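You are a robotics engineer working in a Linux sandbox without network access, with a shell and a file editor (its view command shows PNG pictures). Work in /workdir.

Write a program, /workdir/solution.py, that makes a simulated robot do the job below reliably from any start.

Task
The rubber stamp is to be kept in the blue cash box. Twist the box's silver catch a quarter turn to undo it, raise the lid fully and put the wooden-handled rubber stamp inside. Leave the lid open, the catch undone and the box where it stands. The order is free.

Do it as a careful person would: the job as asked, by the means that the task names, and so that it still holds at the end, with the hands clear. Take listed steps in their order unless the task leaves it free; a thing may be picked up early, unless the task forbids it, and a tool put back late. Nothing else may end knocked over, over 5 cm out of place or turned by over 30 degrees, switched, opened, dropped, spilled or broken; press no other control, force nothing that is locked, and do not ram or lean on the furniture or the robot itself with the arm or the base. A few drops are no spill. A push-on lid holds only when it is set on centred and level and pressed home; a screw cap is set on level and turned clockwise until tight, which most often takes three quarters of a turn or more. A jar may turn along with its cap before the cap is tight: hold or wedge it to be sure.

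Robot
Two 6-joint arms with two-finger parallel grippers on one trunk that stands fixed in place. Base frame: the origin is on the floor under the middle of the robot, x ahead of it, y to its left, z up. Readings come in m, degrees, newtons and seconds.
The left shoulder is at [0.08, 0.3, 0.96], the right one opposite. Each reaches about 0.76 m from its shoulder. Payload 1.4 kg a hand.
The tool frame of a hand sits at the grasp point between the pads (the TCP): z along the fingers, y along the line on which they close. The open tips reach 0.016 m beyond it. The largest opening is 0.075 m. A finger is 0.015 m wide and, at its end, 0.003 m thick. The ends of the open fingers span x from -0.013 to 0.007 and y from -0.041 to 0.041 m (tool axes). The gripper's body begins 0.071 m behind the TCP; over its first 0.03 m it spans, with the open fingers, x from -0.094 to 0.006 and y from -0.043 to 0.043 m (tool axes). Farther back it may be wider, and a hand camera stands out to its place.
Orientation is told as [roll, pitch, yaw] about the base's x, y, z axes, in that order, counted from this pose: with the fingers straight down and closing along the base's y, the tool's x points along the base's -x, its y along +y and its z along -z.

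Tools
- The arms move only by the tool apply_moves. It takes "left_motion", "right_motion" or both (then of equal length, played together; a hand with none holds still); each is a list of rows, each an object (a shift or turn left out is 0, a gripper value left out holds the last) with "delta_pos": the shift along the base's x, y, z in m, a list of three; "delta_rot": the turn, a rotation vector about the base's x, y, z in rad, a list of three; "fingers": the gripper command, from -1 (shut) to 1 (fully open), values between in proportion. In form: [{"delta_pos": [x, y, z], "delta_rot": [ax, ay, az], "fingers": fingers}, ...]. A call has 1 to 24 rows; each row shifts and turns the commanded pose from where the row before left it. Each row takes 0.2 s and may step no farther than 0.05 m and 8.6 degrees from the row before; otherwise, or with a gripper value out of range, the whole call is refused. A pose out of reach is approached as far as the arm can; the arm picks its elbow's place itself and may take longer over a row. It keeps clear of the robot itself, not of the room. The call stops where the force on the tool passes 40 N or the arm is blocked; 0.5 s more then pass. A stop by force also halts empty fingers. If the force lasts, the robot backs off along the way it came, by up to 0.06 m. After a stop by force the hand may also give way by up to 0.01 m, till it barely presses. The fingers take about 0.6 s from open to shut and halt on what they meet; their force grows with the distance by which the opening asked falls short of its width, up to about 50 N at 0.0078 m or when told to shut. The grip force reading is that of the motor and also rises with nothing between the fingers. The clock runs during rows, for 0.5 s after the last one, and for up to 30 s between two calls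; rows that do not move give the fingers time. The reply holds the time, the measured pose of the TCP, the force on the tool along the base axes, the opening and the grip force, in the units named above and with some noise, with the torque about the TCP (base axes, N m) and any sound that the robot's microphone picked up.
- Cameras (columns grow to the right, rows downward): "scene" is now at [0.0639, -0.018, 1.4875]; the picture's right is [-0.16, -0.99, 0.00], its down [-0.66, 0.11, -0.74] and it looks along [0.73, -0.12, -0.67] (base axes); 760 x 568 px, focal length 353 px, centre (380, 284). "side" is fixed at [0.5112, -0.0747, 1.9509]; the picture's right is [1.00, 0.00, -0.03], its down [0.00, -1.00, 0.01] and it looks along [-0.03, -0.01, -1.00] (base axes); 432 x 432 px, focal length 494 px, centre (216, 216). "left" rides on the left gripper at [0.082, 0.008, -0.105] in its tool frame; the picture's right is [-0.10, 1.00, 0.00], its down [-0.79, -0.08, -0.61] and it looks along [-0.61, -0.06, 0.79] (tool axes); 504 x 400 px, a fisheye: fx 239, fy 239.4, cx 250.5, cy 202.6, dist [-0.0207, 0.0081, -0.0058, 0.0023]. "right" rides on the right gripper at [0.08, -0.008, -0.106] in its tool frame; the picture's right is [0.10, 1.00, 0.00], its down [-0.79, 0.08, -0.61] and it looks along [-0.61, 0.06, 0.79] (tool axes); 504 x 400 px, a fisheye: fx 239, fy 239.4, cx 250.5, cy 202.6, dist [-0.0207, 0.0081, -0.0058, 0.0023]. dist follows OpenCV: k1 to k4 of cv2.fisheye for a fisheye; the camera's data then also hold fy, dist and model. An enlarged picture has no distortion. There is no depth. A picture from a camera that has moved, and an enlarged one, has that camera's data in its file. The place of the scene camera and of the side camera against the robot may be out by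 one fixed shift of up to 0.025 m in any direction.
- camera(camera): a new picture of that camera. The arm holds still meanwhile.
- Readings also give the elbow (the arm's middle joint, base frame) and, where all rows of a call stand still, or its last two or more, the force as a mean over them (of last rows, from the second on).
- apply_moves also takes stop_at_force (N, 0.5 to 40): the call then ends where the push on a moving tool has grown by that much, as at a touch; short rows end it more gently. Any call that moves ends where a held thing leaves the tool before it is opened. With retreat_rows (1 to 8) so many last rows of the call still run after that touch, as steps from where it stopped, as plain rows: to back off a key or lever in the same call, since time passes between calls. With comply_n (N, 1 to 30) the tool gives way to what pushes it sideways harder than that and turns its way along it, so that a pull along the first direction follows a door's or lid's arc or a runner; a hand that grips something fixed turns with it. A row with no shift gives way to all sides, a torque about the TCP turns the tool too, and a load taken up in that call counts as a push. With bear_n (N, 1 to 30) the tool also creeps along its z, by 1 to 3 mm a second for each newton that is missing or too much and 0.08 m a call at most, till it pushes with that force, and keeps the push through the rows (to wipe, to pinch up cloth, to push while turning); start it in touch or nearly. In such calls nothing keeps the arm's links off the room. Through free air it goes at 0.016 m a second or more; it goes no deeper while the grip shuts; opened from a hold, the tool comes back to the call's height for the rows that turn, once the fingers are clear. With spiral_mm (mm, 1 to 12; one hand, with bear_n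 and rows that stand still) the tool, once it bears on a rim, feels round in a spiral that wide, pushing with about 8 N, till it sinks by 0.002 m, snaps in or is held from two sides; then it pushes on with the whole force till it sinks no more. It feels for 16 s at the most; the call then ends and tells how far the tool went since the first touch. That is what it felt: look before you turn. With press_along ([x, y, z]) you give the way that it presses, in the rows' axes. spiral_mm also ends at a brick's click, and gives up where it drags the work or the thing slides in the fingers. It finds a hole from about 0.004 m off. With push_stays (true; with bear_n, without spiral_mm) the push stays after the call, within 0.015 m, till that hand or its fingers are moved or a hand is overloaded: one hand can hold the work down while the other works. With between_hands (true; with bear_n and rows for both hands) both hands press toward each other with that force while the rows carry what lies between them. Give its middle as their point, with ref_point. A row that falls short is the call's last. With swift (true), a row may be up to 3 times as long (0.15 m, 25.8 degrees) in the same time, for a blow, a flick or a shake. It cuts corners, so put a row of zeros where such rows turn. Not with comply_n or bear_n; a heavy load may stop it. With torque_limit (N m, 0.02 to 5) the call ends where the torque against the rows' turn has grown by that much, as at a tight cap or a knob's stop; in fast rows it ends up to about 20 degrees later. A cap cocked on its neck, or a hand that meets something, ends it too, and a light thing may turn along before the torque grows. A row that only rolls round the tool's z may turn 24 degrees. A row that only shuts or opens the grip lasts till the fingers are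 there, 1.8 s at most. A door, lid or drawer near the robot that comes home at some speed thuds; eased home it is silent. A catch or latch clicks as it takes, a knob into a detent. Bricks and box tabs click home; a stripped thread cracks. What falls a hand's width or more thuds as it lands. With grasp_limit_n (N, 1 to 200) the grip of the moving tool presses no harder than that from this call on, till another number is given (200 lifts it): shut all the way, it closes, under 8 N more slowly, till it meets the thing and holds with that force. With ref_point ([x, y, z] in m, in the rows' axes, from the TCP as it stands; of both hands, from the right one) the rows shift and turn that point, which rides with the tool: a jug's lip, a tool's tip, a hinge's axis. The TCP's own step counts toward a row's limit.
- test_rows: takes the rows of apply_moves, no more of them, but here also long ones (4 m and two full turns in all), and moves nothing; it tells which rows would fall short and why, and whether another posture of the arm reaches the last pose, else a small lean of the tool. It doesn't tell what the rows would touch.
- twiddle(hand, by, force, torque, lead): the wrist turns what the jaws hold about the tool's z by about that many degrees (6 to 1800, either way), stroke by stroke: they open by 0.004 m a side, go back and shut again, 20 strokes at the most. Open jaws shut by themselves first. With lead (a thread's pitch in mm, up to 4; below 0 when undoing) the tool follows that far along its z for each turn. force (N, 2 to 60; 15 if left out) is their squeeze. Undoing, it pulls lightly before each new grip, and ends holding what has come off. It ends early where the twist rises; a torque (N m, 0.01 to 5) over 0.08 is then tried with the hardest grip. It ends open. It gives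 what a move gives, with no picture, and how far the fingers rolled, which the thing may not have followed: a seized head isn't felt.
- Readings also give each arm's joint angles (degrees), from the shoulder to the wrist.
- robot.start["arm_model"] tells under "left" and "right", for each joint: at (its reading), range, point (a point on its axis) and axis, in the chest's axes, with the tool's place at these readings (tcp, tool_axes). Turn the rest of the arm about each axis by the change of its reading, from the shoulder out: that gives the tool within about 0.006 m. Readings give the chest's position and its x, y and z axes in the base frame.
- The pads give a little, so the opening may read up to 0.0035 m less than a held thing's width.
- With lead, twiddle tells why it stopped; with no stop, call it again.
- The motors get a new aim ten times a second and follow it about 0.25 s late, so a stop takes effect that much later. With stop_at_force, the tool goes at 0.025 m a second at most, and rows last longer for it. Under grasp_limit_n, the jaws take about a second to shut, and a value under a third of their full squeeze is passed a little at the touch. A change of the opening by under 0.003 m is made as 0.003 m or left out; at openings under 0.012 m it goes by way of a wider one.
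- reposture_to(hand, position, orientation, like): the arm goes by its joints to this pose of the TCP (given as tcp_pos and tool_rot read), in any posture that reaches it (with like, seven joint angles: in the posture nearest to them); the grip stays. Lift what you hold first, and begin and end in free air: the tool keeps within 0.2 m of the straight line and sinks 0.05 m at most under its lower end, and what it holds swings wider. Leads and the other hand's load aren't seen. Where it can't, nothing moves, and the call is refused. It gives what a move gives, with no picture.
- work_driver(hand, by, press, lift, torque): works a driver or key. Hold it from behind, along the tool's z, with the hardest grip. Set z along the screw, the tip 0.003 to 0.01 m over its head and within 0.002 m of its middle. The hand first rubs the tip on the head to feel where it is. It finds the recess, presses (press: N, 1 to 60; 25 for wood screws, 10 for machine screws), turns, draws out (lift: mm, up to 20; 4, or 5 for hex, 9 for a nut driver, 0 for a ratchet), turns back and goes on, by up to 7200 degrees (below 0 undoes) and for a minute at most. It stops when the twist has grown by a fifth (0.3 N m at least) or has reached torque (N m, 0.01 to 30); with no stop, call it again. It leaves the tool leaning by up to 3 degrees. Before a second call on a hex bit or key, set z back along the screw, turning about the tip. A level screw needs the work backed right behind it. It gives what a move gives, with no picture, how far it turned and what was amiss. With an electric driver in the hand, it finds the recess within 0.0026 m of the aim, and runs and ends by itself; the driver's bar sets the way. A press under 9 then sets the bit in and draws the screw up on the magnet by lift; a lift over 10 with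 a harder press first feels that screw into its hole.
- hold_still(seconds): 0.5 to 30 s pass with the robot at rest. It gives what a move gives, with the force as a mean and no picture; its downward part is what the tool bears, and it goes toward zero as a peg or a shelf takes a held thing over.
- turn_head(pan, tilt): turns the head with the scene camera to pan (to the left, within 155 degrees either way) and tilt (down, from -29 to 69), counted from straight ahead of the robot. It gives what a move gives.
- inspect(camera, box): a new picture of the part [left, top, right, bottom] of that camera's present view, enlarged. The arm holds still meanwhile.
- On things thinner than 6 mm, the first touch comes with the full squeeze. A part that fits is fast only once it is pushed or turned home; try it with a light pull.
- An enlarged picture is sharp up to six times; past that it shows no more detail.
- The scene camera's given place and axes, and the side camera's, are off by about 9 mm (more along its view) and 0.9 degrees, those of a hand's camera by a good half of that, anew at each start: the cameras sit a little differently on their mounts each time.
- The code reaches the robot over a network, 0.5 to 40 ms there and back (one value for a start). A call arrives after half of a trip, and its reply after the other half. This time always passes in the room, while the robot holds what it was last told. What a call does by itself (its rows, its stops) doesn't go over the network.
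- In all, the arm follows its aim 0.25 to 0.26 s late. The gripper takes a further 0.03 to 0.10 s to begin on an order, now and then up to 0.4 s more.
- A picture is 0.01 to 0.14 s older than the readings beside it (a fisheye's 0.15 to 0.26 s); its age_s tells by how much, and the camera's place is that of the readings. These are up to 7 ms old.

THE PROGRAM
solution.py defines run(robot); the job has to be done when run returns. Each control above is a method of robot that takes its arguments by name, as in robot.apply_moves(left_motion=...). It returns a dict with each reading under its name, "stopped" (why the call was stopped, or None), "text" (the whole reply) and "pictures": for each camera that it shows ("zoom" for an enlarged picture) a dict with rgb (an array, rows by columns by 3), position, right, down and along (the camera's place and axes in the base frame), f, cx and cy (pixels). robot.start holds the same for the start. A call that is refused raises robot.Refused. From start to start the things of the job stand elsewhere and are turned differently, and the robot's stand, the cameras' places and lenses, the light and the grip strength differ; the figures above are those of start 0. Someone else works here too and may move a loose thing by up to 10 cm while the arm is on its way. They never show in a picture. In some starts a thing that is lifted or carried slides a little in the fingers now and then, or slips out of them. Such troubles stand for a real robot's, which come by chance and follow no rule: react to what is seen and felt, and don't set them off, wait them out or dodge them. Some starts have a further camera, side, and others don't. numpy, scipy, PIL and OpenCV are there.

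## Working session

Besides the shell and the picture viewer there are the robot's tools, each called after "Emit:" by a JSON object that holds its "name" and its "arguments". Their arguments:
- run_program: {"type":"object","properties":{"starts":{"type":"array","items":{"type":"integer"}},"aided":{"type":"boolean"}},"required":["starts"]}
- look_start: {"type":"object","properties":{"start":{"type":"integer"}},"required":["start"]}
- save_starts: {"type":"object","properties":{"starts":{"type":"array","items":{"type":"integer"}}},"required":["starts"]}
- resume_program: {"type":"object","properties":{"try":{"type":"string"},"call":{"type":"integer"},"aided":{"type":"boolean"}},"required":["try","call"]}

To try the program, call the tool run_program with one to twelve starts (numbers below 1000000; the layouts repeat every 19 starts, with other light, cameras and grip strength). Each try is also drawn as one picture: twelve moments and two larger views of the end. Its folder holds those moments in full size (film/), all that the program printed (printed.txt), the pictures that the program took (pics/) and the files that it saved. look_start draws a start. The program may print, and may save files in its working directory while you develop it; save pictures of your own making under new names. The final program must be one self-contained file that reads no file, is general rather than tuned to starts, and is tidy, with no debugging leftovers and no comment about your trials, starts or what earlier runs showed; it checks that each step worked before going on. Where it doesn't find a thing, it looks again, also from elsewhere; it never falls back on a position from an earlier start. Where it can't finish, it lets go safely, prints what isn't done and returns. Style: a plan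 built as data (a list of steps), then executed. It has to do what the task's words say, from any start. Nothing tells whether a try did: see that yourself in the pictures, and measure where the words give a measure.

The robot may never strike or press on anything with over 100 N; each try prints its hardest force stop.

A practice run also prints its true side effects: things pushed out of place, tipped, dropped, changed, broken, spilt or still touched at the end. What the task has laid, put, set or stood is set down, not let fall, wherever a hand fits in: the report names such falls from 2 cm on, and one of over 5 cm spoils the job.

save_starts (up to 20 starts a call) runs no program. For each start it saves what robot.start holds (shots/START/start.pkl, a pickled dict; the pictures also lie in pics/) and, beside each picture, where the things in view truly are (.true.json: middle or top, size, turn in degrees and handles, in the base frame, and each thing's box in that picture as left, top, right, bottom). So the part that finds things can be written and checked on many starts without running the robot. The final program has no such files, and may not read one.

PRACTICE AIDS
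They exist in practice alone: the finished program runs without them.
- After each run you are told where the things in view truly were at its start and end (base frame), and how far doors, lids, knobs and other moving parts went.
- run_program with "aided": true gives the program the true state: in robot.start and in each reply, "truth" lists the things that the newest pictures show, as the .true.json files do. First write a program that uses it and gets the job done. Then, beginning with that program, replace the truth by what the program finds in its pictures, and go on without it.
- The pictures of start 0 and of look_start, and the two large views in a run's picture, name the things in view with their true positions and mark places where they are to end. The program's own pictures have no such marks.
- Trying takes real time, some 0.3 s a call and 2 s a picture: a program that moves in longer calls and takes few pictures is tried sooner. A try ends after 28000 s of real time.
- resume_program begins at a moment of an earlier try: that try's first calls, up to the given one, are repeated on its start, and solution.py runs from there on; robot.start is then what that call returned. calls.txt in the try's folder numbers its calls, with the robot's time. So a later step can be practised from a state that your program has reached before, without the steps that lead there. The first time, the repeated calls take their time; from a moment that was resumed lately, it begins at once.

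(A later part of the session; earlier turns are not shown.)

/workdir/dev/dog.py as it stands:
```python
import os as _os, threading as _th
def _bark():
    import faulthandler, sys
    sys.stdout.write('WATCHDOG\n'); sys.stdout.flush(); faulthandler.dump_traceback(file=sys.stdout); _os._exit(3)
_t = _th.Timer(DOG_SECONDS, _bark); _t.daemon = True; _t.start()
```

```bash
cd /workdir; wc -l src/*.py; ls runs | tail -5; cat dev/build.sh; cat dev/res.sh; cat dev/ed.py
```

```text
  143 src/a_kin.py
  124 src/b_shapes.py
  330 src/c_view.py
  190 src/d_arm.py
  300 src/e_plan.py
  627 src/f_job.py
   45 src/g_run.py
 1759 total
017_start26
018_start20
018_start33
019_start26
019_start33
#!/bin/bash
# build.sh seconds test.py  -> dev build with watchdog
cd /workdir/src; (echo "DOG_SECONDS=$1"; cat ../dev/dog.py; cat [a-y]_*.py; cat ../dev/$2) > ../solution.py
#!/bin/bash
cat /workdir/runs/$1/log.txt | sed 's/  */ /g; s/\[ /[/g' | cut -c1-${2:-170}
def sub(f,a,b):
    f='/workdir/src/'+f; s=open(f).read(); assert s.count(a)==1,(f,s.count(a),a); open(f,'w').write(s.replace(a,b))
def cut(f,a,z,b):
    """replace from the start of a up to (not including) z"""
    f='/workdir/src/'+f; s=open(f).read(); assert s.count(a)==1,(f,s.count(a),a); i=s.index(a); j=s.index(z,i+1) if z else len(s); open(f,'w').write(s[:i]+b+s[j:])
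```

```bash
cd /workdir; cat src/f_job.py
```

```text
# ---------------------------------------------------------------- the job

READY = np.array([0, 0, 85, 35, 0, 0.])
PARKED = {'left': np.array([12, -22, 102, 45, 0, 0.]), 'right': np.array([-12, -22, 102, 45, 0, 0.])}
WORKTOP, AROUND_BOX = corners(block(420, 900, -480, 400, 900, 960)), corners(block(-125, 125, -135, 135, 0, 80))
SWIVELS = (0, 15, -15, 20, -20, 25, -25, 30, -30, 40, -40, 50, -50, 60, -60)


class Job:
    """The robot and what it knows of the box and the stamp."""

    def __init__(self, robot):
        self.robot, self.belief = robot, Belief()
        self.arms = {hand: Arm(robot, hand, self.belief) for hand in SHOULDER}
        self.head = View(robot.start['pictures']['scene'])
        self.hands_up = self.box_found = self.box_measured = self.box_touched = False
        self.catch, self.lid, self.front_votes = None, 0, 0
        self.first_place = self.stamp = self.holder = self.held = self.taken_at = None
        self.way_is_clear = False

    @property
    def box(self):
        return self.belief.box()

    @property
    def home(self):
        """Where the box is to stay."""
        return self.box if self.first_place is None else self.first_place

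    # ------------------------------------------------------------ getting about

    def around(self, stamp=True, room=ROOM):
        known = stamp and self.stamp is not None
        return room + ([(self.stamp, STAMP_BLOCK), (self.stamp, STAMP_HANDLE)] if known else [])

    def obstacles(self, arm, room=ROOM):
        other = [(other.tool, WHOLE_HAND) for other in self.arms.values() if other is not arm]
        return self.around(room=room) + other + (hollow_box(self.box, self.lid) if self.box_found else [])

    def go(self, arm, goal, room=ROOM):
        arm.travel(route(arm.hand, arm.q, goal, arm.opening, self.obstacles(arm, room)))

    def park(self, *hands):
        for hand in hands or SHOULDER:
            arm = self.arms[hand]
            if np.abs(arm.q - PARKED[hand]).max() > 8:
                self.go(arm, PARKED[hand])
            arm.anchor()

    def take_arm(self, hand):
        self.park(*(other for other in SHOULDER if other != hand))
        return self.arms[hand]

    def raise_hands(self):
        arms = self.arms.values()
        if not self.hands_up:
            drive({arm: [ik(arm.hand, pose(p=0.11 * Z) @ arm.tool)] for arm in arms})
            self.hands_up = True
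        for change in ([0, 0, 0, 0, 0, 0], [0, -10, 10, -10, 15, 0], [0, -10, 10, 0, -15, 25]):
            for arm in arms:
                if not arm.calibrated:
                    arm.grip(FULL_OPENING)
                    drive({arm: [READY + change]})
                    arm.calibrate()
        drive({arm: [PARKED[arm.hand]] for arm in arms})
        self.park()
        self.turn_head(-3, 43)

    def hands_ready(self):
        return all(arm.calibrated for arm in self.arms.values())

    def turn_head(self, pan, tilt):
        self.robot.turn_head(pan=pan, tilt=tilt)
        self.head = take_picture(self.robot, 'scene')
        self.belief.loosen('head', HEAD_ERROR / 4)

    def head_camera(self, mean=None):
        offset = (self.belief.mean if mean is None else mean)[SLOTS['head']]
        return twist(offset, self.head.pose[:3, 3]) @ self.head.pose

    def head_view(self, points):
        """An enlarged picture of the points from the head, with the arms marked as hiding what is behind them."""
        to_camera = inv(self.head_camera())
        view = take_picture(self.robot, 'scene', self.head.frame(apply(to_camera, points)))
        for arm in self.arms.values():
            centres, radii = arm_balls(arm.hand, arm.q, arm.opening)
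            centres = apply(to_camera, centres)
            for pixel, radius in zip(view.project(centres), (radii + 0.015) * view.focal[0] / np.maximum(centres[:, 2], 0.1)):
                cv2.circle(view.hidden, np.clip(pixel, -4000, 4000).astype(int), int(radius), 1, -1)
        return view

    def head_turns(self):
        """Lets the caller look, and look again with the head turned to either side."""
        self.park()
        yield
        for pan, tilt in ((-25, 45), (20, 45), (-3, 43)):
            self.turn_head(pan, tilt)
            yield

    # ------------------------------------------------------------ seeing the box

    def find_box(self):
        for _ in self.head_turns():
            if self.spot_box():
                return
        raise Trouble('the blue cash box is not to be seen')

    def spot_box(self):
        """Finds the box, its front and the angle of its lid from the head."""
        view, camera = self.head_view(WORKTOP + [0, 0, 0.18 * (self.catch is not None)] * (WORKTOP > 0.95)), self.head_camera()
        cover, before, to_camera = blue_cover(view), self.box, inv(camera)

        def score(P):
            return np.array([cover(to_camera @ stand(x, y, yaw, TABLE_Z), lid) for x, y, yaw, lid in P])

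        if self.box_found:
            lids = (0,) if self.catch is None else (0, LID_OPEN)
            fits = [search(score, [*before[:2, 3], yaw_of(before), lid], [0.12, 0.12, 60, 0], 400, 40, 8) for lid in lids]
            P = max(fits, key=lambda fit: fit[1])[0]
        else:
            blue = blur(ramp(view.blue, -0.25, 0.15) * (1 - view.hidden), 0.05 * view.focal[0])
            ray = camera[:3, :3] @ view.rays(np.unravel_index(np.argmax(blue), blue.shape)[::-1])
            middle = camera[:3, 3] + ray * (TABLE_Z + 0.06 - camera[2, 3]) / ray[2]
            P = search(score, [*middle[:2], 0, 0], [0.08, 0.08, 100, 0], 250, 40, 6)[0]
        self.belief.move_box(stand(*P[:3], TABLE_Z), [0.015, 0.015, 3])
        if not all(self.belief.see_box(view, self.head_camera, P[3]) for _ in range(2)):
            self.belief.move_box(before, np.zeros(3))
            return False
        if not self.box_found:
            view = self.head_view(apply(self.box, AROUND_BOX))
            self.belief.see_box(view, self.head_camera, 0)
            self.tell_front(view, self.head_camera())
        elif self.first_place is not None and not self.box_touched and np.linalg.norm((self.box - before)[:3, 3]) > 0.025:
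            self.first_place = self.box @ inv(before) @ self.first_place
        self.box_found, self.box_touched, self.lid = True, False, P[3]
        return True

    def tell_front(self, view, camera):
        """Adds a picture's evidence on which of the long faces has the catch."""
        M = inv(camera) @ self.box
        self.front_votes += silver_votes(view, M) - silver_votes(view, M @ stand(0, 0, 180))
        if self.front_votes < 0:
            self.front_votes *= -1
            self.belief.move_box(self.box @ stand(0, 0, 180), np.zeros(3))

    def see_box(self, arm, view=None):
        self.belief.loosen(arm.hand, np.full(6, 0.1))
        self.belief.loosen('box', [0.5 * MM, 0.5 * MM, 0.1])
        view = view or arm.view()
        return self.belief.see_box(view, arm.camera, self.lid) and self.belief.see_box(view, arm.camera, self.lid)

    def survey_box(self, arm, near, **options):
        """Fixes the hand's place against the box from a viewpoint close to the joint angles near."""
        points = options.pop('points', apply(self.box, surface(SHUT_BOX, 0.09)))
        self.go(arm, viewpoint(arm, near, points, self.obstacles(arm), **options))
        view = arm.view()
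        if not self.see_box(arm, view):
            raise Trouble('the box is not where it was seen')
        return view

    def measure_box(self):
        """Looks at the box with both hands, which also shows how far the head's camera is out."""
        for hand in SHOULDER:
            def facing(eyes):
                return ramp(np.abs(unit(apply(inv(self.box), eyes))[:, 0]), 0.3, 0.7) * (self.front_votes < 6)

            arm = self.take_arm(hand)
            self.tell_front(self.survey_box(arm, PARKED[hand], merit=facing), arm.camera(self.belief.mean))
        self.park()
        self.box_measured = True

    def touch_box(self, spread):
        self.first_place, self.box_touched = self.home, True
        self.belief.loosen('box', spread)

    # ------------------------------------------------------------ making room

    def nearest_place(self, *planners, start, stamp=True):
        """The place of the box, turned as little as possible from start, at which all these planners succeed."""
        tried = []
        for turn in SWIVELS:
            place, score = start @ stand(0, 0, turn), np.inf
            for planner in planners:
                if score > -5:
                    score = min(score, planner(place, self.around(stamp)).score)
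            if score > (FEASIBLE if turn == 0 else COMFORTABLE):
                return place
            tried.append((score - abs(turn) / 20, place))
        score, place = max(tried, key=lambda scored: scored[0])
        if score < -2:
            raise Trouble('it is out of reach, however the box is turned')
        return place

    def box_is_at(self, place, within=0.008):
        return np.linalg.norm(apply(self.box, corners(TRAY)) - apply(place, corners(TRAY)), axis=1).max() < within

    def swivel(self, goal):
        """Slides the box to a goal between the tips of both hands."""
        score, plans = plan_swivel(self.box, goal, self.lid, self.around())
        if score < -3:
            raise Trouble('the hands cannot get at both sides of the box')
        pairs, before = [(self.arms[plan.hand], plan) for plan in plans], self.box
        for arm, plan in pairs:
            arm.grip(0)
            self.survey_box(arm, ik(arm.hand, plan.path(self.box, goal, 0, 0.03)))
            self.go(arm, ik(arm.hand, plan.path(self.box, goal, 0, 0.03)))
            self.see_box(arm)
        box = self.box
        if np.linalg.norm((box - before)[:3, 3]) > 0.03:
            raise Trouble('the box is not where it was seen')
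        goal = goal if self.first_place is not None else box @ inv(before) @ goal

        force, torque = drag_on(box, goal)

        def squeeze(shares, firm, driving=0, off=0):
            axes, contacts = between(box, goal, shares)[:, :3, :3], np.array([plan.pad for plan in plans])
            forces = np.array([grasp_forces(contacts, force @ R, torque)[0] for R in axes])
            forces = driving * forces - (1 - driving) * firm * SQUEEZE * contacts[:, 1]
            drive({arm: arm.leads(plan.path(box, goal, shares, off), (axes @ forces[:, k, :, None])[..., 0])
                   for k, (arm, plan) in enumerate(pairs)}, 1.5)

        for arm, plan in pairs:
            arm.creep(plan.path(box, goal, 0, 0.005), 3, 2 * MM)
        self.touch_box([0.005, 0.005, 2])
        try:
            squeeze(np.zeros(1), 0.2)
            self.belief.move_box(goal, np.zeros(3))
            squeeze(np.linspace(0, 1, 8), 1, 1)
            squeeze(np.ones(1), 0)
        finally:
            squeeze(np.ones(1), 0, off=0.03)
        self.find_box()

    def shift_box(self, goal, within):
        for _ in range(3):
            if self.box_is_at(goal, within):
                return
            self.swivel(goal)

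    def put_box_back(self):
        self.swivel(self.home)

    def box_is_back(self):
        return self.box_is_at(self.home, 0.022)

    # ------------------------------------------------------------ the catch

    def catch_place(self, stamp=True):
        """Where the box has to stand for the catch; if it must be turned for the lid too, the one turn serves both."""
        if plan_lid(self.home, self.around(stamp)).score > FEASIBLE:
            return self.nearest_place(plan_catch, start=self.home, stamp=stamp)
        return self.nearest_place(plan_lid, plan_catch, start=self.home, stamp=stamp)

    def see_catch(self, arm, near):
        box = self.box

        def facing(eyes):
            local = apply(inv(box), eyes) - CATCH_PIVOT
            return ramp(-unit(local)[:, 0], 0, 0.45) - 3 * np.abs(np.linalg.norm(local, axis=1) - 0.22)

        points = np.vstack([surface(SHUT_BOX, 0.13), surface(HOOK_SWEEP, 0.03)])
        view = self.survey_box(arm, near, points=apply(box, points), merit=facing)
        M = inv(arm.camera(self.belief.mean)) @ self.box
        close = arm.view(view.frame(apply(M, corners(HOOK_SWEEP)), 0.9))
        angle = catch_angle(close, inv(close.pose) @ view.pose @ M)
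        if angle is None:
            if self.catch is None:
                self.tell_front(view, arm.camera(self.belief.mean))
            raise Trouble('the catch is not to be seen')
        self.catch = angle

    def undo_catch(self):
        """Lays a finger on the catch's wing and rolls it over, so that nothing pushes the box sideways."""
        if plan_catch(self.box, self.around()).score < FEASIBLE:
            self.shift_box(self.catch_place(), 0.025)
        plan = plan_catch(self.box, self.around())
        if plan.score < 0:
            raise Trouble('the catch is out of reach')
        arm = self.take_arm(plan.hand)
        arm.grip(plan.opening)
        near = ik(arm.hand, plan.path(self.box, wing_top(0) + OVER_THE_WING))
        self.see_catch(arm, near)
        if self.catch_is_undone():
            return
        top = wing_top(np.clip(self.catch, 0, 60)) - 2 * MM * Y
        self.go(arm, ik(arm.hand, plan.path(self.box, top + 2 * OVER_THE_WING)))
        self.see_box(arm)
        try:
            arm.slide([plan.path(self.box, top + OVER_THE_WING)])
            arm.creep(plan.path(self.box, top + 0.01 * Z), 3)
            self.see_box(arm)
            arm.creep(plan.path(self.box, top + 0.004 * Z), 4)
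            self.touch_box([0.002, 0.002, 0.7])
            felt_level = self.roll_wing(arm, plan, top)
        finally:
            arm.slide([plan.path(self.box, wing_top(CATCH_UNDONE) + way) for way in (0, 0.014 * Z, 2 * OVER_THE_WING)])
        self.see_catch(arm, near)
        if felt_level and self.catch > 70:
            self.catch = CATCH_UNDONE

    def roll_wing(self, arm, plan, top):
        """Presses on the wing and drags it over. True if the finger ends where the level wing would bear it."""
        def press(point, along, down):
            arm.slide([plan.path(self.box, point)], [self.box[:3, :3] @ (along * Y - down * Z)], plan.pad)
            return apply(inv(self.box) @ arm.tool, plan.pad)

        press(top, 0, 2)
        press(top, 0, 8)
        for ahead, along in ((3, 2), (7, 3.5), (11, 5), (15, 6)):
            _, y, z = press(top + ahead * MM * Y, along, 8)
            if y > 0.016 or z < CATCH_PIVOT[2] + 0.002:
                break
        return -0.007 < press(wing_top(CATCH_UNDONE), 1, 6)[2] - wing_top(CATCH_UNDONE)[2] < 0.001

    def catch_is_undone(self):
        return self.catch is not None and self.catch > CATCH_UNDONE - 8

    # ------------------------------------------------------------ the lid

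    def raise_lid(self):
        """Pinches the tab and leads the lid round to its stop."""
        if not self.box_is_back() and plan_lid(self.home, self.around()).score > COMFORTABLE:
            self.shift_box(self.home, 0.022)
< truncated lines 326-347 >
...e(p=share * back) @ plan.path(self.box, self.lid, share * OFF_THE_TAB) for share in (0, 0.6, 1.2)])
            self.lid = LID_OPEN if self.lid > 80 else 0
        self.find_box()

    def follow_lid(self, arm, plan):
        box, thickness = self.box, plan.opening - 0.021
        angles = np.arange(0, LID_OPEN - 1, 4.)
        angles = angles[np.cumprod(joint_room(ik(arm.hand, plan.path(box, angles))) > 0) > 0]
        for stretch in np.array_split(angles, 4):
            if not thickness - 0.0055 < arm.opening < thickness + 0.005:
                raise Trouble('the tab is not between the fingers')
            lifts = box[:3, :3] @ rot(Y, stretch) @ Z * (2.5 * np.cos(np.radians(stretch + 12)))[:, None]
            arm.slide(plan.path(box, stretch), lifts, plan.pad)
            self.lid = stretch[-1]

    def lid_is_up(self):
        return self.lid == LID_OPEN

    # ------------------------------------------------------------ seeing the stamp

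    def over_box(self, points, cuboid=TRAY):
        return np.all(np.abs(apply(inv(self.box), points)[..., :2]) < cuboid[1, :2], -1)

    def ground(self, point):
        """The height of what a thing at this point would rest on."""
        return TABLE_Z + self.over_box(point) * (FLOOR_OF_TRAY if self.lid else SHUT_BOX[1, 2])

    @property
    def knob(self):
        return apply(self.stamp, KNOB)

    def stamp_finder(self, view, camera, point):
        view.hide_before(apply(inv(camera), point), [(inv(camera) @ frame, part) for frame, part in hollow_box(self.box, self.lid)])
        return StampFinder(view, np.linalg.norm(point - camera[:3, 3]))

    @staticmethod
    def fit_rests(finder, camera, point, span):
        """The best of the ways the stamp can rest near a point of the ground, as a score and a pose."""
        fits = []
        for rest in RESTS:
            def place(P):
                return stand(point[0] + P[..., 0], point[1] + P[..., 1], P[..., 2], point[2]) @ rest

            P, score = finder.fit(lambda P: inv(camera) @ place(P), np.array([span, span, 90 if rest is RESTS[0] else 180]))
            fits.append((score, place(P)))
        return max(fits, key=lambda fit: fit[0])

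    def stamp_guesses(self, view, camera, reach):
        finder, guesses = StampFinder(view, reach), []
        for ray in view.rays(finder.hints()) @ camera[:3, :3].T:
            for level in (self.ground(self.box[:3, 3]), TABLE_Z):
                point = camera[:3, 3] + ray * (level + 0.028 - camera[2, 3]) / min(ray[2], -0.05) - 0.028 * Z
                if len(guesses) < 8 and self.ground(point) == level and 0.45 < point[0] < 0.88 and abs(point[1]) < 0.55:
                    guesses.append(self.fit_rests(finder, camera, point, 0.04))
        return [stamp for score, stamp in sorted(guesses, key=lambda guess: -guess[0])[:3] if score > 0.25]

    def confirm_stamp(self, view, camera, guess):
        middle = apply(guess, 0.03 * Z)
        finder = self.stamp_finder(view, camera, middle)
        score, stamp = self.fit_rests(finder, camera, np.r_[middle[:2], self.ground(middle)], 0.04)
        if score > 0.48:
            self.stamp = stamp
        return score > 0.48

    def find_stamp(self):
        """Looks from the head, and then with each hand into the box and behind it."""
        self.stamp = None
        for _ in self.head_turns():
            for guess in self.stamp_guesses(self.head_view(WORKTOP), self.head_camera(), 0.8):
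                near = apply(guess, 0.03 * Z) + corners(block(-60, 60, -60, 60, -30, 50))
                if self.confirm_stamp(self.head_view(near), self.head_camera(), guess):
                    return
        floor = surface(block(-50, 50, -90, 90, 30, 31), 0.05)
        for shift, hand in itertools.product((0 * X, 0.19 * X, -0.2 * Y, 0.2 * Y), ('right', 'left')):
            arm, points = self.take_arm(hand), apply(self.box, floor) + shift
            arm.grip(FULL_OPENING)
            self.go(arm, viewpoint(arm, READY, points, self.obstacles(arm), self.clear_sight(points)))
            camera = arm.camera(self.belief.mean)
            for guess in self.stamp_guesses(arm.view(), camera, np.linalg.norm(points.mean(0) - camera[:3, 3])):
                if self.confirm_stamp(arm.view(), camera, guess):
                    return
        raise Trouble('the stamp is not to be seen')

    def clear_sight(self, points, reach=0.22):
        walls = hollow_box(self.box, self.lid)
        return lambda eyes: 2 * in_sight(eyes, points, walls).mean(1) - 4 * np.abs(np.linalg.norm(eyes - points.mean(0), axis=1) - reach)

    def fit_stamp(self, arm, stamp, shift, turn, swing=0):
        """The stamp's pose in the hand's camera, close to a guess; it may have swung about the line of the pads."""
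        camera = arm.camera(self.belief.mean)
        finder = self.stamp_finder(arm.view(), camera, apply(stamp, KNOB))
        M = inv(camera) @ stamp
        knob = apply(M, KNOB)
        side = unit(np.cross(knob, Y))
        axes = np.array([side, np.cross(unit(knob), side), unit(knob)])

        def place(P):
            R = rot(arm.eye[:3, 1], P[..., 6]) @ rot(camera[2, :3], P[..., 3]) @ rot(camera[0, :3], P[..., 4]) @ rot(camera[1, :3], P[..., 5])
            return pose(p=P[..., :3] @ axes) @ turn_about(knob, R) @ M

        P, score = finder.fit(place, np.r_[shift, shift, 0.6 * shift, turn, 5, 5, swing], 2500)
        return place(P) if score > 0.48 else None

    def see_stamp(self, arm, shift):
        """Fixes the resting stamp's place against the hand, and the hand's height with it."""
        M = self.fit_stamp(arm, self.stamp, shift, 25)
        if M is None:
            self.stamp = None
            raise Trouble('the stamp is not where it was seen')
        self.belief.see_at(lambda mean: arm.camera(mean) @ M @ pose(p=KNOB), self.knob, [0.03, 0.03, MM])
        seen = arm.camera(self.belief.mean) @ M
        turned = turn_about(self.knob, rot(Z, yaw_of(seen @ inv(self.stamp))))
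        self.stamp = pose(p=apply(seen, KNOB) - self.knob) @ turned @ self.stamp

    def survey_stamp(self, arm, near):
        points = apply(self.stamp, STAMP_POINTS)
        self.go(arm, viewpoint(arm, near, points, self.obstacles(arm), self.clear_sight(points)))
        self.see_stamp(arm, 0.035)

    # ------------------------------------------------------------ moving the stamp

    def has_stamp(self, arm):
        return 0.011 < arm.opening < 0.037

    def check_grip(self, swing=12):
        """Makes sure that the stamp is still held, and sees how."""
        arm = self.holder
        if not self.has_stamp(arm):
            raise Trouble('the stamp is not between the fingers')
        M = self.fit_stamp(arm, arm.tool @ self.held, 0.012, 12, swing)
        if M is not None:
            self.held = inv(arm.eye) @ M

    def pick_stamp(self, plan):
        arm, planned = self.take_arm(plan.hand), self.knob
        arm.grip(plan.opening)
        self.survey_stamp(arm, ik(arm.hand, backed_off(plan.path(self.knob))))
        if np.linalg.norm(self.knob - planned) > 0.025:
            raise Trouble('the stamp is not where it was seen')
        self.go(arm, ik(arm.hand, backed_off(plan.path(self.knob))), TABLE)
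        arm.creep(backed_off(plan.path(self.knob)), 2, 2 * MM)
        self.see_stamp(arm, 0.014)
        tool, upright = plan.path(self.knob), self.stamp[2, 2] > 0.9
        tool = tool @ pose(p=(plan.score > 10) * 0.004 * Z)
        arm.creep(pose(p=-0.012 * tool[:3, 2] + 0.003 * Z) @ tool, 2, 2 * MM)
        arm.creep(tool, 5, 1.5 * MM)
        arm.grip(0, 25)
        self.holder, self.held, self.taken_at, self.stamp = arm, inv(arm.tool) @ self.stamp, arm.tool, None
        if not self.has_stamp(arm):
            raise Trouble('the fingers have missed the stamp')
        lifts = [pose(p=0.008 * Z - 0.003 * tool[:3, 2]) @ tool, backed_off(tool)] if upright else [pose(p=0.07 * Z) @ tool]
        arm.slide(lifts)
        self.check_grip(12 if upright else 100)

    def lowered(self, tool):
        """The tool's pose, moved up or down till the stamp that it holds just rests."""
        points = apply(tool @ self.held, STAMP_POINTS)
        return pose(p=(self.ground(points.mean(0)) - points[:, 2].min()) * Z) @ tool

    def set_stamp_down(self, place, height):
        """Carries the stamp to a height over the tool pose that place gives, lowers it and lets go."""
        arm = self.holder
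        goal = ik(arm.hand, pose(p=height * Z) @ self.lowered(place()))
        arm.travel(route(arm.hand, arm.q, goal, arm.opening, self.obstacles(arm, room=TABLE), apply(self.held, STAMP_POINTS)))
        if self.over_box(arm.tool[:3, 3]):
            view = arm.view()
            view.hide(apply(arm.eye @ self.held, STAMP_POINTS), 8)
            self.see_box(arm, view)
        arm.creep(pose(p=height * Z) @ self.lowered(place()), 2, 3 * MM)
        self.check_grip()
        tool = self.lowered(place())
        arm.slide([pose(p=h * Z) @ tool for h in np.linspace(height, 0.012, 3)[1:]])
        arm.creep(pose(p=0.005 * Z) @ tool, 2, 2 * MM)
        arm.slide([pose(p=-0.006 * Z) @ tool], pace=0.6)
        self.stamp = tool @ self.held
        arm.grip(STAMP_OPENING)
        self.holder = None
        arm.slide([tool, backed_off(tool)])
        self.stamp = self.nearest_rest(self.stamp)
        self.survey_stamp(arm, arm.q)

    def nearest_rest(self, stamp):
        """The resting pose with the knob in the same place that is most like a given pose."""
        yaws = np.arange(0, 360, 3.)
        rests = np.concatenate([stand(0, 0, yaws) @ rest for rest in RESTS] + [stand(0, 0, yaws) @ rest @ stand(0, 0, 180) for rest in RESTS])
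        rest, knob = rests[np.argmax(np.sum(rests[:, :3, :3] * stamp[:3, :3], (1, 2)))], apply(stamp, KNOB)
        return pose(p=np.r_[(knob - apply(rest, KNOB))[:2], self.ground(knob)]) @ rest

    def best_pick(self, box, lid):
        return best_of(plan_pick(hand, self.stamp, TABLE + box_parts(box, lid)) for hand in SHOULDER)

    def drops(self, box, lean=None, hands=SHOULDER):
        height = self.knob[2] - self.ground(self.knob)
        plans = [plan_drop(hand, box, height, TABLE, lean) for hand in hands]
        return [plan for plan in plans if plan.score > COMFORTABLE]

    def relay_stamp(self, pick, swept=()):
        """Moves the stamp to a bare spot from which a hand can best take it into the box, clear of the swept balls."""
        self.park()
        spots, free = bare_table(self.head_view(WORKTOP), self.head_camera())
        knobs = spots + (self.knob[2] - self.ground(self.knob)) * Z
        usable = (free > 0.038) & (np.linalg.norm(knobs - self.knob, axis=1) > 0.04)
        usable &= nearest(spots[:, None] + 0.03 * Z, box_parts(self.box, 0) + box_parts(self.home, 0)) > 50
        for centres, radii in swept:
            usable &= np.all(np.linalg.norm(spots[:, None] + 0.04 * Z - centres, axis=2) - radii > 0.07, 1)
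        chosen = np.random.default_rng(0).permutation(np.flatnonzero(usable))[:400]
        if not len(chosen):
            raise Trouble('there is no free spot for the stamp')
        knobs, free, later = knobs[chosen], free[chosen], TABLE + box_parts(self.home, LID_OPEN)
        give, yaws = reach_knobs(pick.hand, knobs, pick.pad, TABLE + box_parts(self.box, self.lid))
        merits = [np.minimum(reach_knobs(pick.hand, knobs, (38, 0), later)[0], 14) - 10]
        for drop in self.drops(self.home):
            onward = np.linalg.norm(knobs - drop.path(self.home)[:3, 3], axis=1)
            merits.append(np.minimum(reach_knobs(drop.hand, knobs, drop.pad, later)[0], 14) - 10 * onward)
        far = np.linalg.norm(knobs - self.knob, axis=1) * (10 + abs(pick.pad[1]))
        best = np.argmax(np.max(merits, 0) + 3 * np.minimum(give - 8, 0) + 100 * np.minimum(free, 0.07) - far)
        if give[best] < FEASIBLE:
            raise Trouble('there is no free spot for the stamp')
        self.pick_stamp(pick)
        self.set_stamp_down(lambda: tool_at(tool_axes(yaws[best], *pick.pad), KNOB_PAD, knobs[best]), 0.02)

    def clear_the_way(self):
        """Moves the stamp first if it is in the way of the work on the box, or awkward to take once the lid is up."""
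        if self.stamp is None:
            self.find_stamp()
        place = self.catch_place(stamp=False)
        turned = not self.box_is_at(place)

        def work(around):
            return [plan_catch(place, around), plan_lid(place, around)] + (plan_swivel(self.home, place, 0, around)[1] if turned else [])

        freely, later = work(ROOM), self.best_pick(self.home, LID_OPEN)
        in_the_way = any(plan.score < min(free.score - 1.5, COMFORTABLE) for plan, free in zip(work(self.around()), freely))
        if in_the_way or later.score < 10 or abs(later.pad[1]) > 15:
            self.shift_box(self.nearest_place(lambda box, _: self.best_pick(box, 0), start=self.box), 0.025)
            swept = [arm_balls(plan.hand, q, plan.opening, 5) for plan in freely for q in ik(plan.hand, plan.tools)]
            self.relay_stamp(self.best_pick(self.box, 0), swept + [(self.home[None, :3, 3], 0.14)] * turned)
        self.way_is_clear = True

    def put_stamp_inside(self):
        """Takes the stamp into the box with one hand if it can, else to a spot from which it can."""
        if self.stamp is None:
            self.find_stamp()
        if self.stamp_is_inside():
            return
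        around, pick = TABLE + box_parts(self.box, self.lid), self.best_pick(self.box, self.lid)
        ways = [(plan_pick(drop.hand, self.stamp, around, drop.pad), drop) for drop in self.drops(self.box)]
        ways += [(pick, drop) for drop in self.drops(self.box, pick.pad, [pick.hand]) if abs(pick.pad[1]) < 30]
        ways = [way for way in ways if way[0].score > COMFORTABLE]
        if not ways:
            if pick.score < -3:
                raise Trouble('the stamp is out of reach')
            return self.relay_stamp(pick)
        pick, drop = max(ways, key=lambda way: min(way[0].score, way[1].score))
        arm = self.take_arm(pick.hand)
        arm.grip(pick.opening)
        self.survey_box(arm, ik(arm.hand, pose(p=OVER_THE_RIM * Z) @ drop.path(self.box)))
        self.pick_stamp(pick)
        self.set_stamp_down(lambda: drop.path(self.box), OVER_THE_RIM)

    def stamp_is_inside(self):
        if self.stamp is None or self.lid == 0:
            return False
        return self.over_box(apply(self.stamp, STAMP_POINTS), TRAY + 0.004).all()

    # ------------------------------------------------------------ after trouble

    def let_go(self):
        """Sets down what a hand may still hold, and draws both arms back."""
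        arm = self.holder
        if arm is not None and self.has_stamp(arm):
            self.set_stamp_down(lambda: self.taken_at, 0.02)
        elif arm is not None:
            self.holder = None
            arm.grip(STAMP_OPENING)
        self.park()

    def recover(self):
        self.let_go()
        if self.box_found:
            self.find_box()
```

```bash
cd /workdir; sed -n 322,350p src/f_job.py; cat src/g_run.py; cat dev/trace.py dev/dog.py
```

```text
    def raise_lid(self):
        """Pinches the tab and leads the lid round to its stop."""
        if not self.box_is_back() and plan_lid(self.home, self.around()).score > COMFORTABLE:
            self.shift_box(self.home, 0.022)
        if plan_lid(self.box, self.around()).score < FEASIBLE:
            self.shift_box(self.nearest_place(plan_lid, start=self.box), 0.025)
        plan = plan_lid(self.box, self.around())
        if plan.score < 0:
            raise Trouble('the lid is out of reach')
        arm = self.take_arm(plan.hand)
        arm.grip(plan.opening)
        self.survey_box(arm, ik(arm.hand, plan.path(self.box, 0, OFF_THE_TAB)))
        self.go(arm, ik(arm.hand, plan.path(self.box, 0, 1.4 * OFF_THE_TAB)))
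        self.see_box(arm)
        try:
            arm.creep(plan.path(self.box, 0, 0.7 * OFF_THE_TAB), 3)
            self.see_box(arm)
            for share in (0.3, 0):
                arm.creep(plan.path(self.box, 0, share * OFF_THE_TAB), 4)
            self.touch_box([0.004, 0.004, 1.5])
            arm.grip(0, 14)
            self.follow_lid(arm, plan)
        finally:
            arm.grip(plan.opening)
            back = -0.04 * arm.tool[:3, 2] * (self.lid > 45)
            arm.slide([pose(p=share * back) @ plan.path(self.box, self.lid, share * OFF_THE_TAB) for share in (0, 0.6, 1.2)])
            self.lid = LID_OPEN if self.lid > 80 else 0
        self.find_box()



# ---------------------------------------------------------------- the plan

Step = namedtuple('Step', 'name act done tries needs')


def build_plan():
    """Each step has a check of its own, and is tried till that passes, once the checks that it needs have passed."""
    box_found, stamp_found = (lambda job: job.box_found), (lambda job: job.stamp is not None)
    return [
        Step('raise the hands and check their cameras', Job.raise_hands, Job.hands_ready, 2, []),
        Step('find the cash box', Job.find_box, box_found, 2, []),
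        Step('measure where it stands', Job.measure_box, lambda job: job.box_measured, 2, [box_found]),
        Step('find the stamp', Job.find_stamp, stamp_found, 1, [box_found]),
        Step('clear the way', Job.clear_the_way, lambda job: job.way_is_clear, 4, [box_found, stamp_found]),
        Step('undo the catch', Job.undo_catch, Job.catch_is_undone, 6, [box_found]),
        Step('raise the lid', Job.raise_lid, Job.lid_is_up, 5, [Job.catch_is_undone]),
        Step('leave the box where it stood', Job.put_box_back, Job.box_is_back, 4, [box_found]),
        Step('put the stamp inside', Job.put_stamp_inside, Job.stamp_is_inside, 10, [Job.lid_is_up]),
    ]


def attempt(job, act):
    try:
        act(job)
        return True
    except (Trouble, job.robot.Refused) as trouble:
        print('Trouble:', trouble)
        return False


def run(robot):
    job, plan = Job(robot), build_plan()
    for _ in range(2):
        for step in plan:
            for _ in range(step.tries if all(need(job) for need in step.needs) else 0):
                if not step.done(job) and not attempt(job, step.act):
                    attempt(job, Job.recover)
        attempt(job, Job.recover)
        undone = [step.name for step in plan[5:] if not step.done(job)]
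        if not undone:
            print('Done: the catch is undone, the lid is up and the stamp is in the box.')
            return
    print('Not done:', '; '.join(undone))


# ---- development tracing
import builtins, time, pickle, traceback
np.set_printoptions(precision=1,suppress=True,linewidth=200,floatmode='fixed')
_f=open("log.txt","w"); TR={}; LAST={}; DEPTH=[0]; JOB=[]
def print(*a,**k):
    if a and a[0]=='Trouble:': LAST['tr']=LAST.get('tr',0)+1; return
    builtins.print(' '*DEPTH[0]+'#%d'%LAST.get('n',0),*a,file=_f,flush=True,**k)
class Abort(BaseException): pass
T0=time.time(); MAXTR=4
class Spy:
    def __init__(s,r): s.r=r; s.start=r.start; s.Refused=r.Refused; s.note(r.start); LAST['n']=0
    def note(s,r):
        TR.update({t['name']:t for t in r.get('truth',[])})
        for l in r.get('text','').split('\n'):
            if any(w in l for w in ('sound','heard','microphone','out of reach')) and r is not s.start: print('TEXT',l[:150])
    def __getattr__(s,n):
        def f(**k):
            if time.time()-T0>DOG_SECONDS-200 or LAST.get('tr',0)>MAXTR: raise Abort()
            LAST['n']+=1; r=getattr(s.r,n)(**k); s.note(r)
            if r.get('stopped'): print('STOPPED',r['stopped'][:70])
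            return r
        return f
def tbox():
    b=TR['cash box']; d=np.array(TR['cash box lid']['pivot'])-TR['cash box catch']['pivot']
    return stand(*b['centre'][:2],np.degrees(np.arctan2(d[1],d[0])),0.9)
def tstate():
    if 'cash box catch' not in TR or 'cash box' not in TR: return ''
    st=TR.get('rubber stamp',{})
    return 'T[c%.0f l%.0f box %s %.0f st %s t%s]'%(TR['cash box catch']['now'],TR['cash box lid']['now'],TR['cash box']['centre'][:2],TR['cash box']['yaw'],st.get('centre'),st.get('tilt'))
def wrap(cls,name,info=None):
    f=getattr(cls,name)
    def g(s,*a,**k):
        t=time.time(); DEPTH[0]+=1
        try: r=f(s,*a,**k)
        except Trouble as e:
            DEPTH[0]-=1
            if not getattr(e,'told',0): print(name,'!',e); e.told=1
            raise
        DEPTH[0]-=1; txt=info(s,r,*a) if info else tstate()
        if txt or not info: print(name,txt,'%.0fs'%(time.time()-t) if time.time()-t>8 else '')
        return r
    setattr(cls,name,g)
for n in ('recover','find_box'): wrap(Job,n,lambda s,r:'')
for n in ('swivel','undo_catch','raise_lid','follow_lid','relay_stamp','clear_the_way','put_stamp_inside'): wrap(Job,n)
wrap(Job,'pick_stamp',lambda s,r,p:'%s score %.1f lean %s op %.1f %s'%(p.hand,p.score,p.pad,s.holder.opening*1e3,tstate()))
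wrap(Job,'spot_box',lambda s,r:'%s %s %.1f lid %.0f'%(r,s.box[:2,3]*1e3,yaw_of(s.box),s.lid))
wrap(Job,'find_stamp',lambda s,r:'%s up %.1f'%(s.knob*1e3,s.stamp[2,2]))
wrap(Job,'see_catch',lambda s,r,*a:'%s %s'%(s.catch,tstate()))
wrap(Job,'see_stamp',lambda s,r,a,sh:'%.2f %s err %s'%(LAST['fit'],s.knob*1e3,a.error))
wrap(Job,'check_grip',lambda s,r,*a:'%.2f knob %s up %.2f op %.1f'%(LAST['fit'],apply(s.held,KNOB)*1e3,(s.holder.tool@s.held)[2,2],s.holder.opening*1e3))
wrap(Job,'nearest_place',lambda s,r,*a:'%.0f'%yaw_of(inv(s.home)@r))
_fit=StampFinder.fit
def fit(s,*a,**k):
    r=_fit(s,*a,**k); LAST['fit']=r[1]; return r
StampFinder.fit=fit
_fe=fit_edges
def fit_edges(*a):
    r=_fe(*a); LAST['share']=r[2]; return r
_sb=Job.see_box
def see_box(s,arm,view=None):
    before=apply(inv(s.box)@arm.tool,TIP_Z*Z); r=_sb(s,arm,view); after=apply(inv(s.box)@arm.tool,TIP_Z*Z)
    print('see_box',arm.hand[0],r,'%.2f'%LAST['share'],'tip',after*1e3,'moved',(after-before)*1e3); return r
Job.see_box=see_box
_cr=Arm.creep
def creep(s,tool,*a):
    _cr(s,tool,*a); e=(s.tool-tool)[:3,3]*1e3
    if np.linalg.norm(e)>3: print('creep off',e,'q3 %.0f'%s.q[2])
Arm.creep=creep
_run=run
def run(robot):
    try: _run(Spy(robot))
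    except Abort: print('ABORT')
    except Exception: print(traceback.format_exc()); raise
    print('END',tstate(),'%.0fs cpu %.0fs'%(time.time()-T0,time.process_time()))
_sl=Arm.slide
def slide(s,tools,forces=None,pad=TIP_Z*Z,pace=1.5):
    _sl(s,tools,forces,pad,pace)
    if forces is not None and JOB:
        B=inv(JOB[0].box); print('press',apply(B@tools[-1],pad)*1e3,'off',(apply(B@s.tool,pad)-apply(B@tools[-1],pad))*1e3,'c%.0f l%.0f'%(TR['cash box catch']['now'],TR['cash box lid']['now']) if 'cash box catch' in TR else '', TR.get('cash box',{}).get('centre',[0,0])[:2])
Arm.slide=slide
_ji=Job.__init__
def ji(s,r): _ji(s,r); JOB.append(s)
Job.__init__=ji
wrap(Job,'measure_box',lambda s,r:'%s %.1f'%(s.box[:2,3]*1e3,yaw_of(s.box)))
wrap(Job,'tell_front',lambda s,r,*a:'%.1f yaw %.0f'%(s.front_votes,yaw_of(s.box)))
_gr=Arm.grip
def grip(s,o,n=200):
    _gr(s,o,n)
    if n!=200: print('grip %.1f'%(s.opening*1e3))
Arm.grip=grip
_dr=drive
def drive(paths,pace=6.5):
    _dr(paths,pace)
    if len(paths)==2 and pace<2 and 'cash box' in TR:
        print('both',*[apply(inv(tbox())@a.tool,TIP_Z*Z)*1e3 for a in paths],TR['cash box']['centre'][:2],TR['cash box']['yaw'])
_ca=catch_angle; CA=[]
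def catch_angle(v,M):
    CA.append((v.rgb.astype(np.uint8),v.focal,v.centre,v.hidden>0,M,TR.get('cash box catch',{}).get('now'))); pickle.dump(CA,open('ca.pkl','wb')); return _ca(v,M)
import os as _os, threading as _th
def _bark():
    import faulthandler, sys
    sys.stdout.write('WATCHDOG\n'); sys.stdout.flush(); faulthandler.dump_traceback(file=sys.stdout); _os._exit(3)
_t = _th.Timer(DOG_SECONDS, _bark); _t.daemon = True; _t.start()
```

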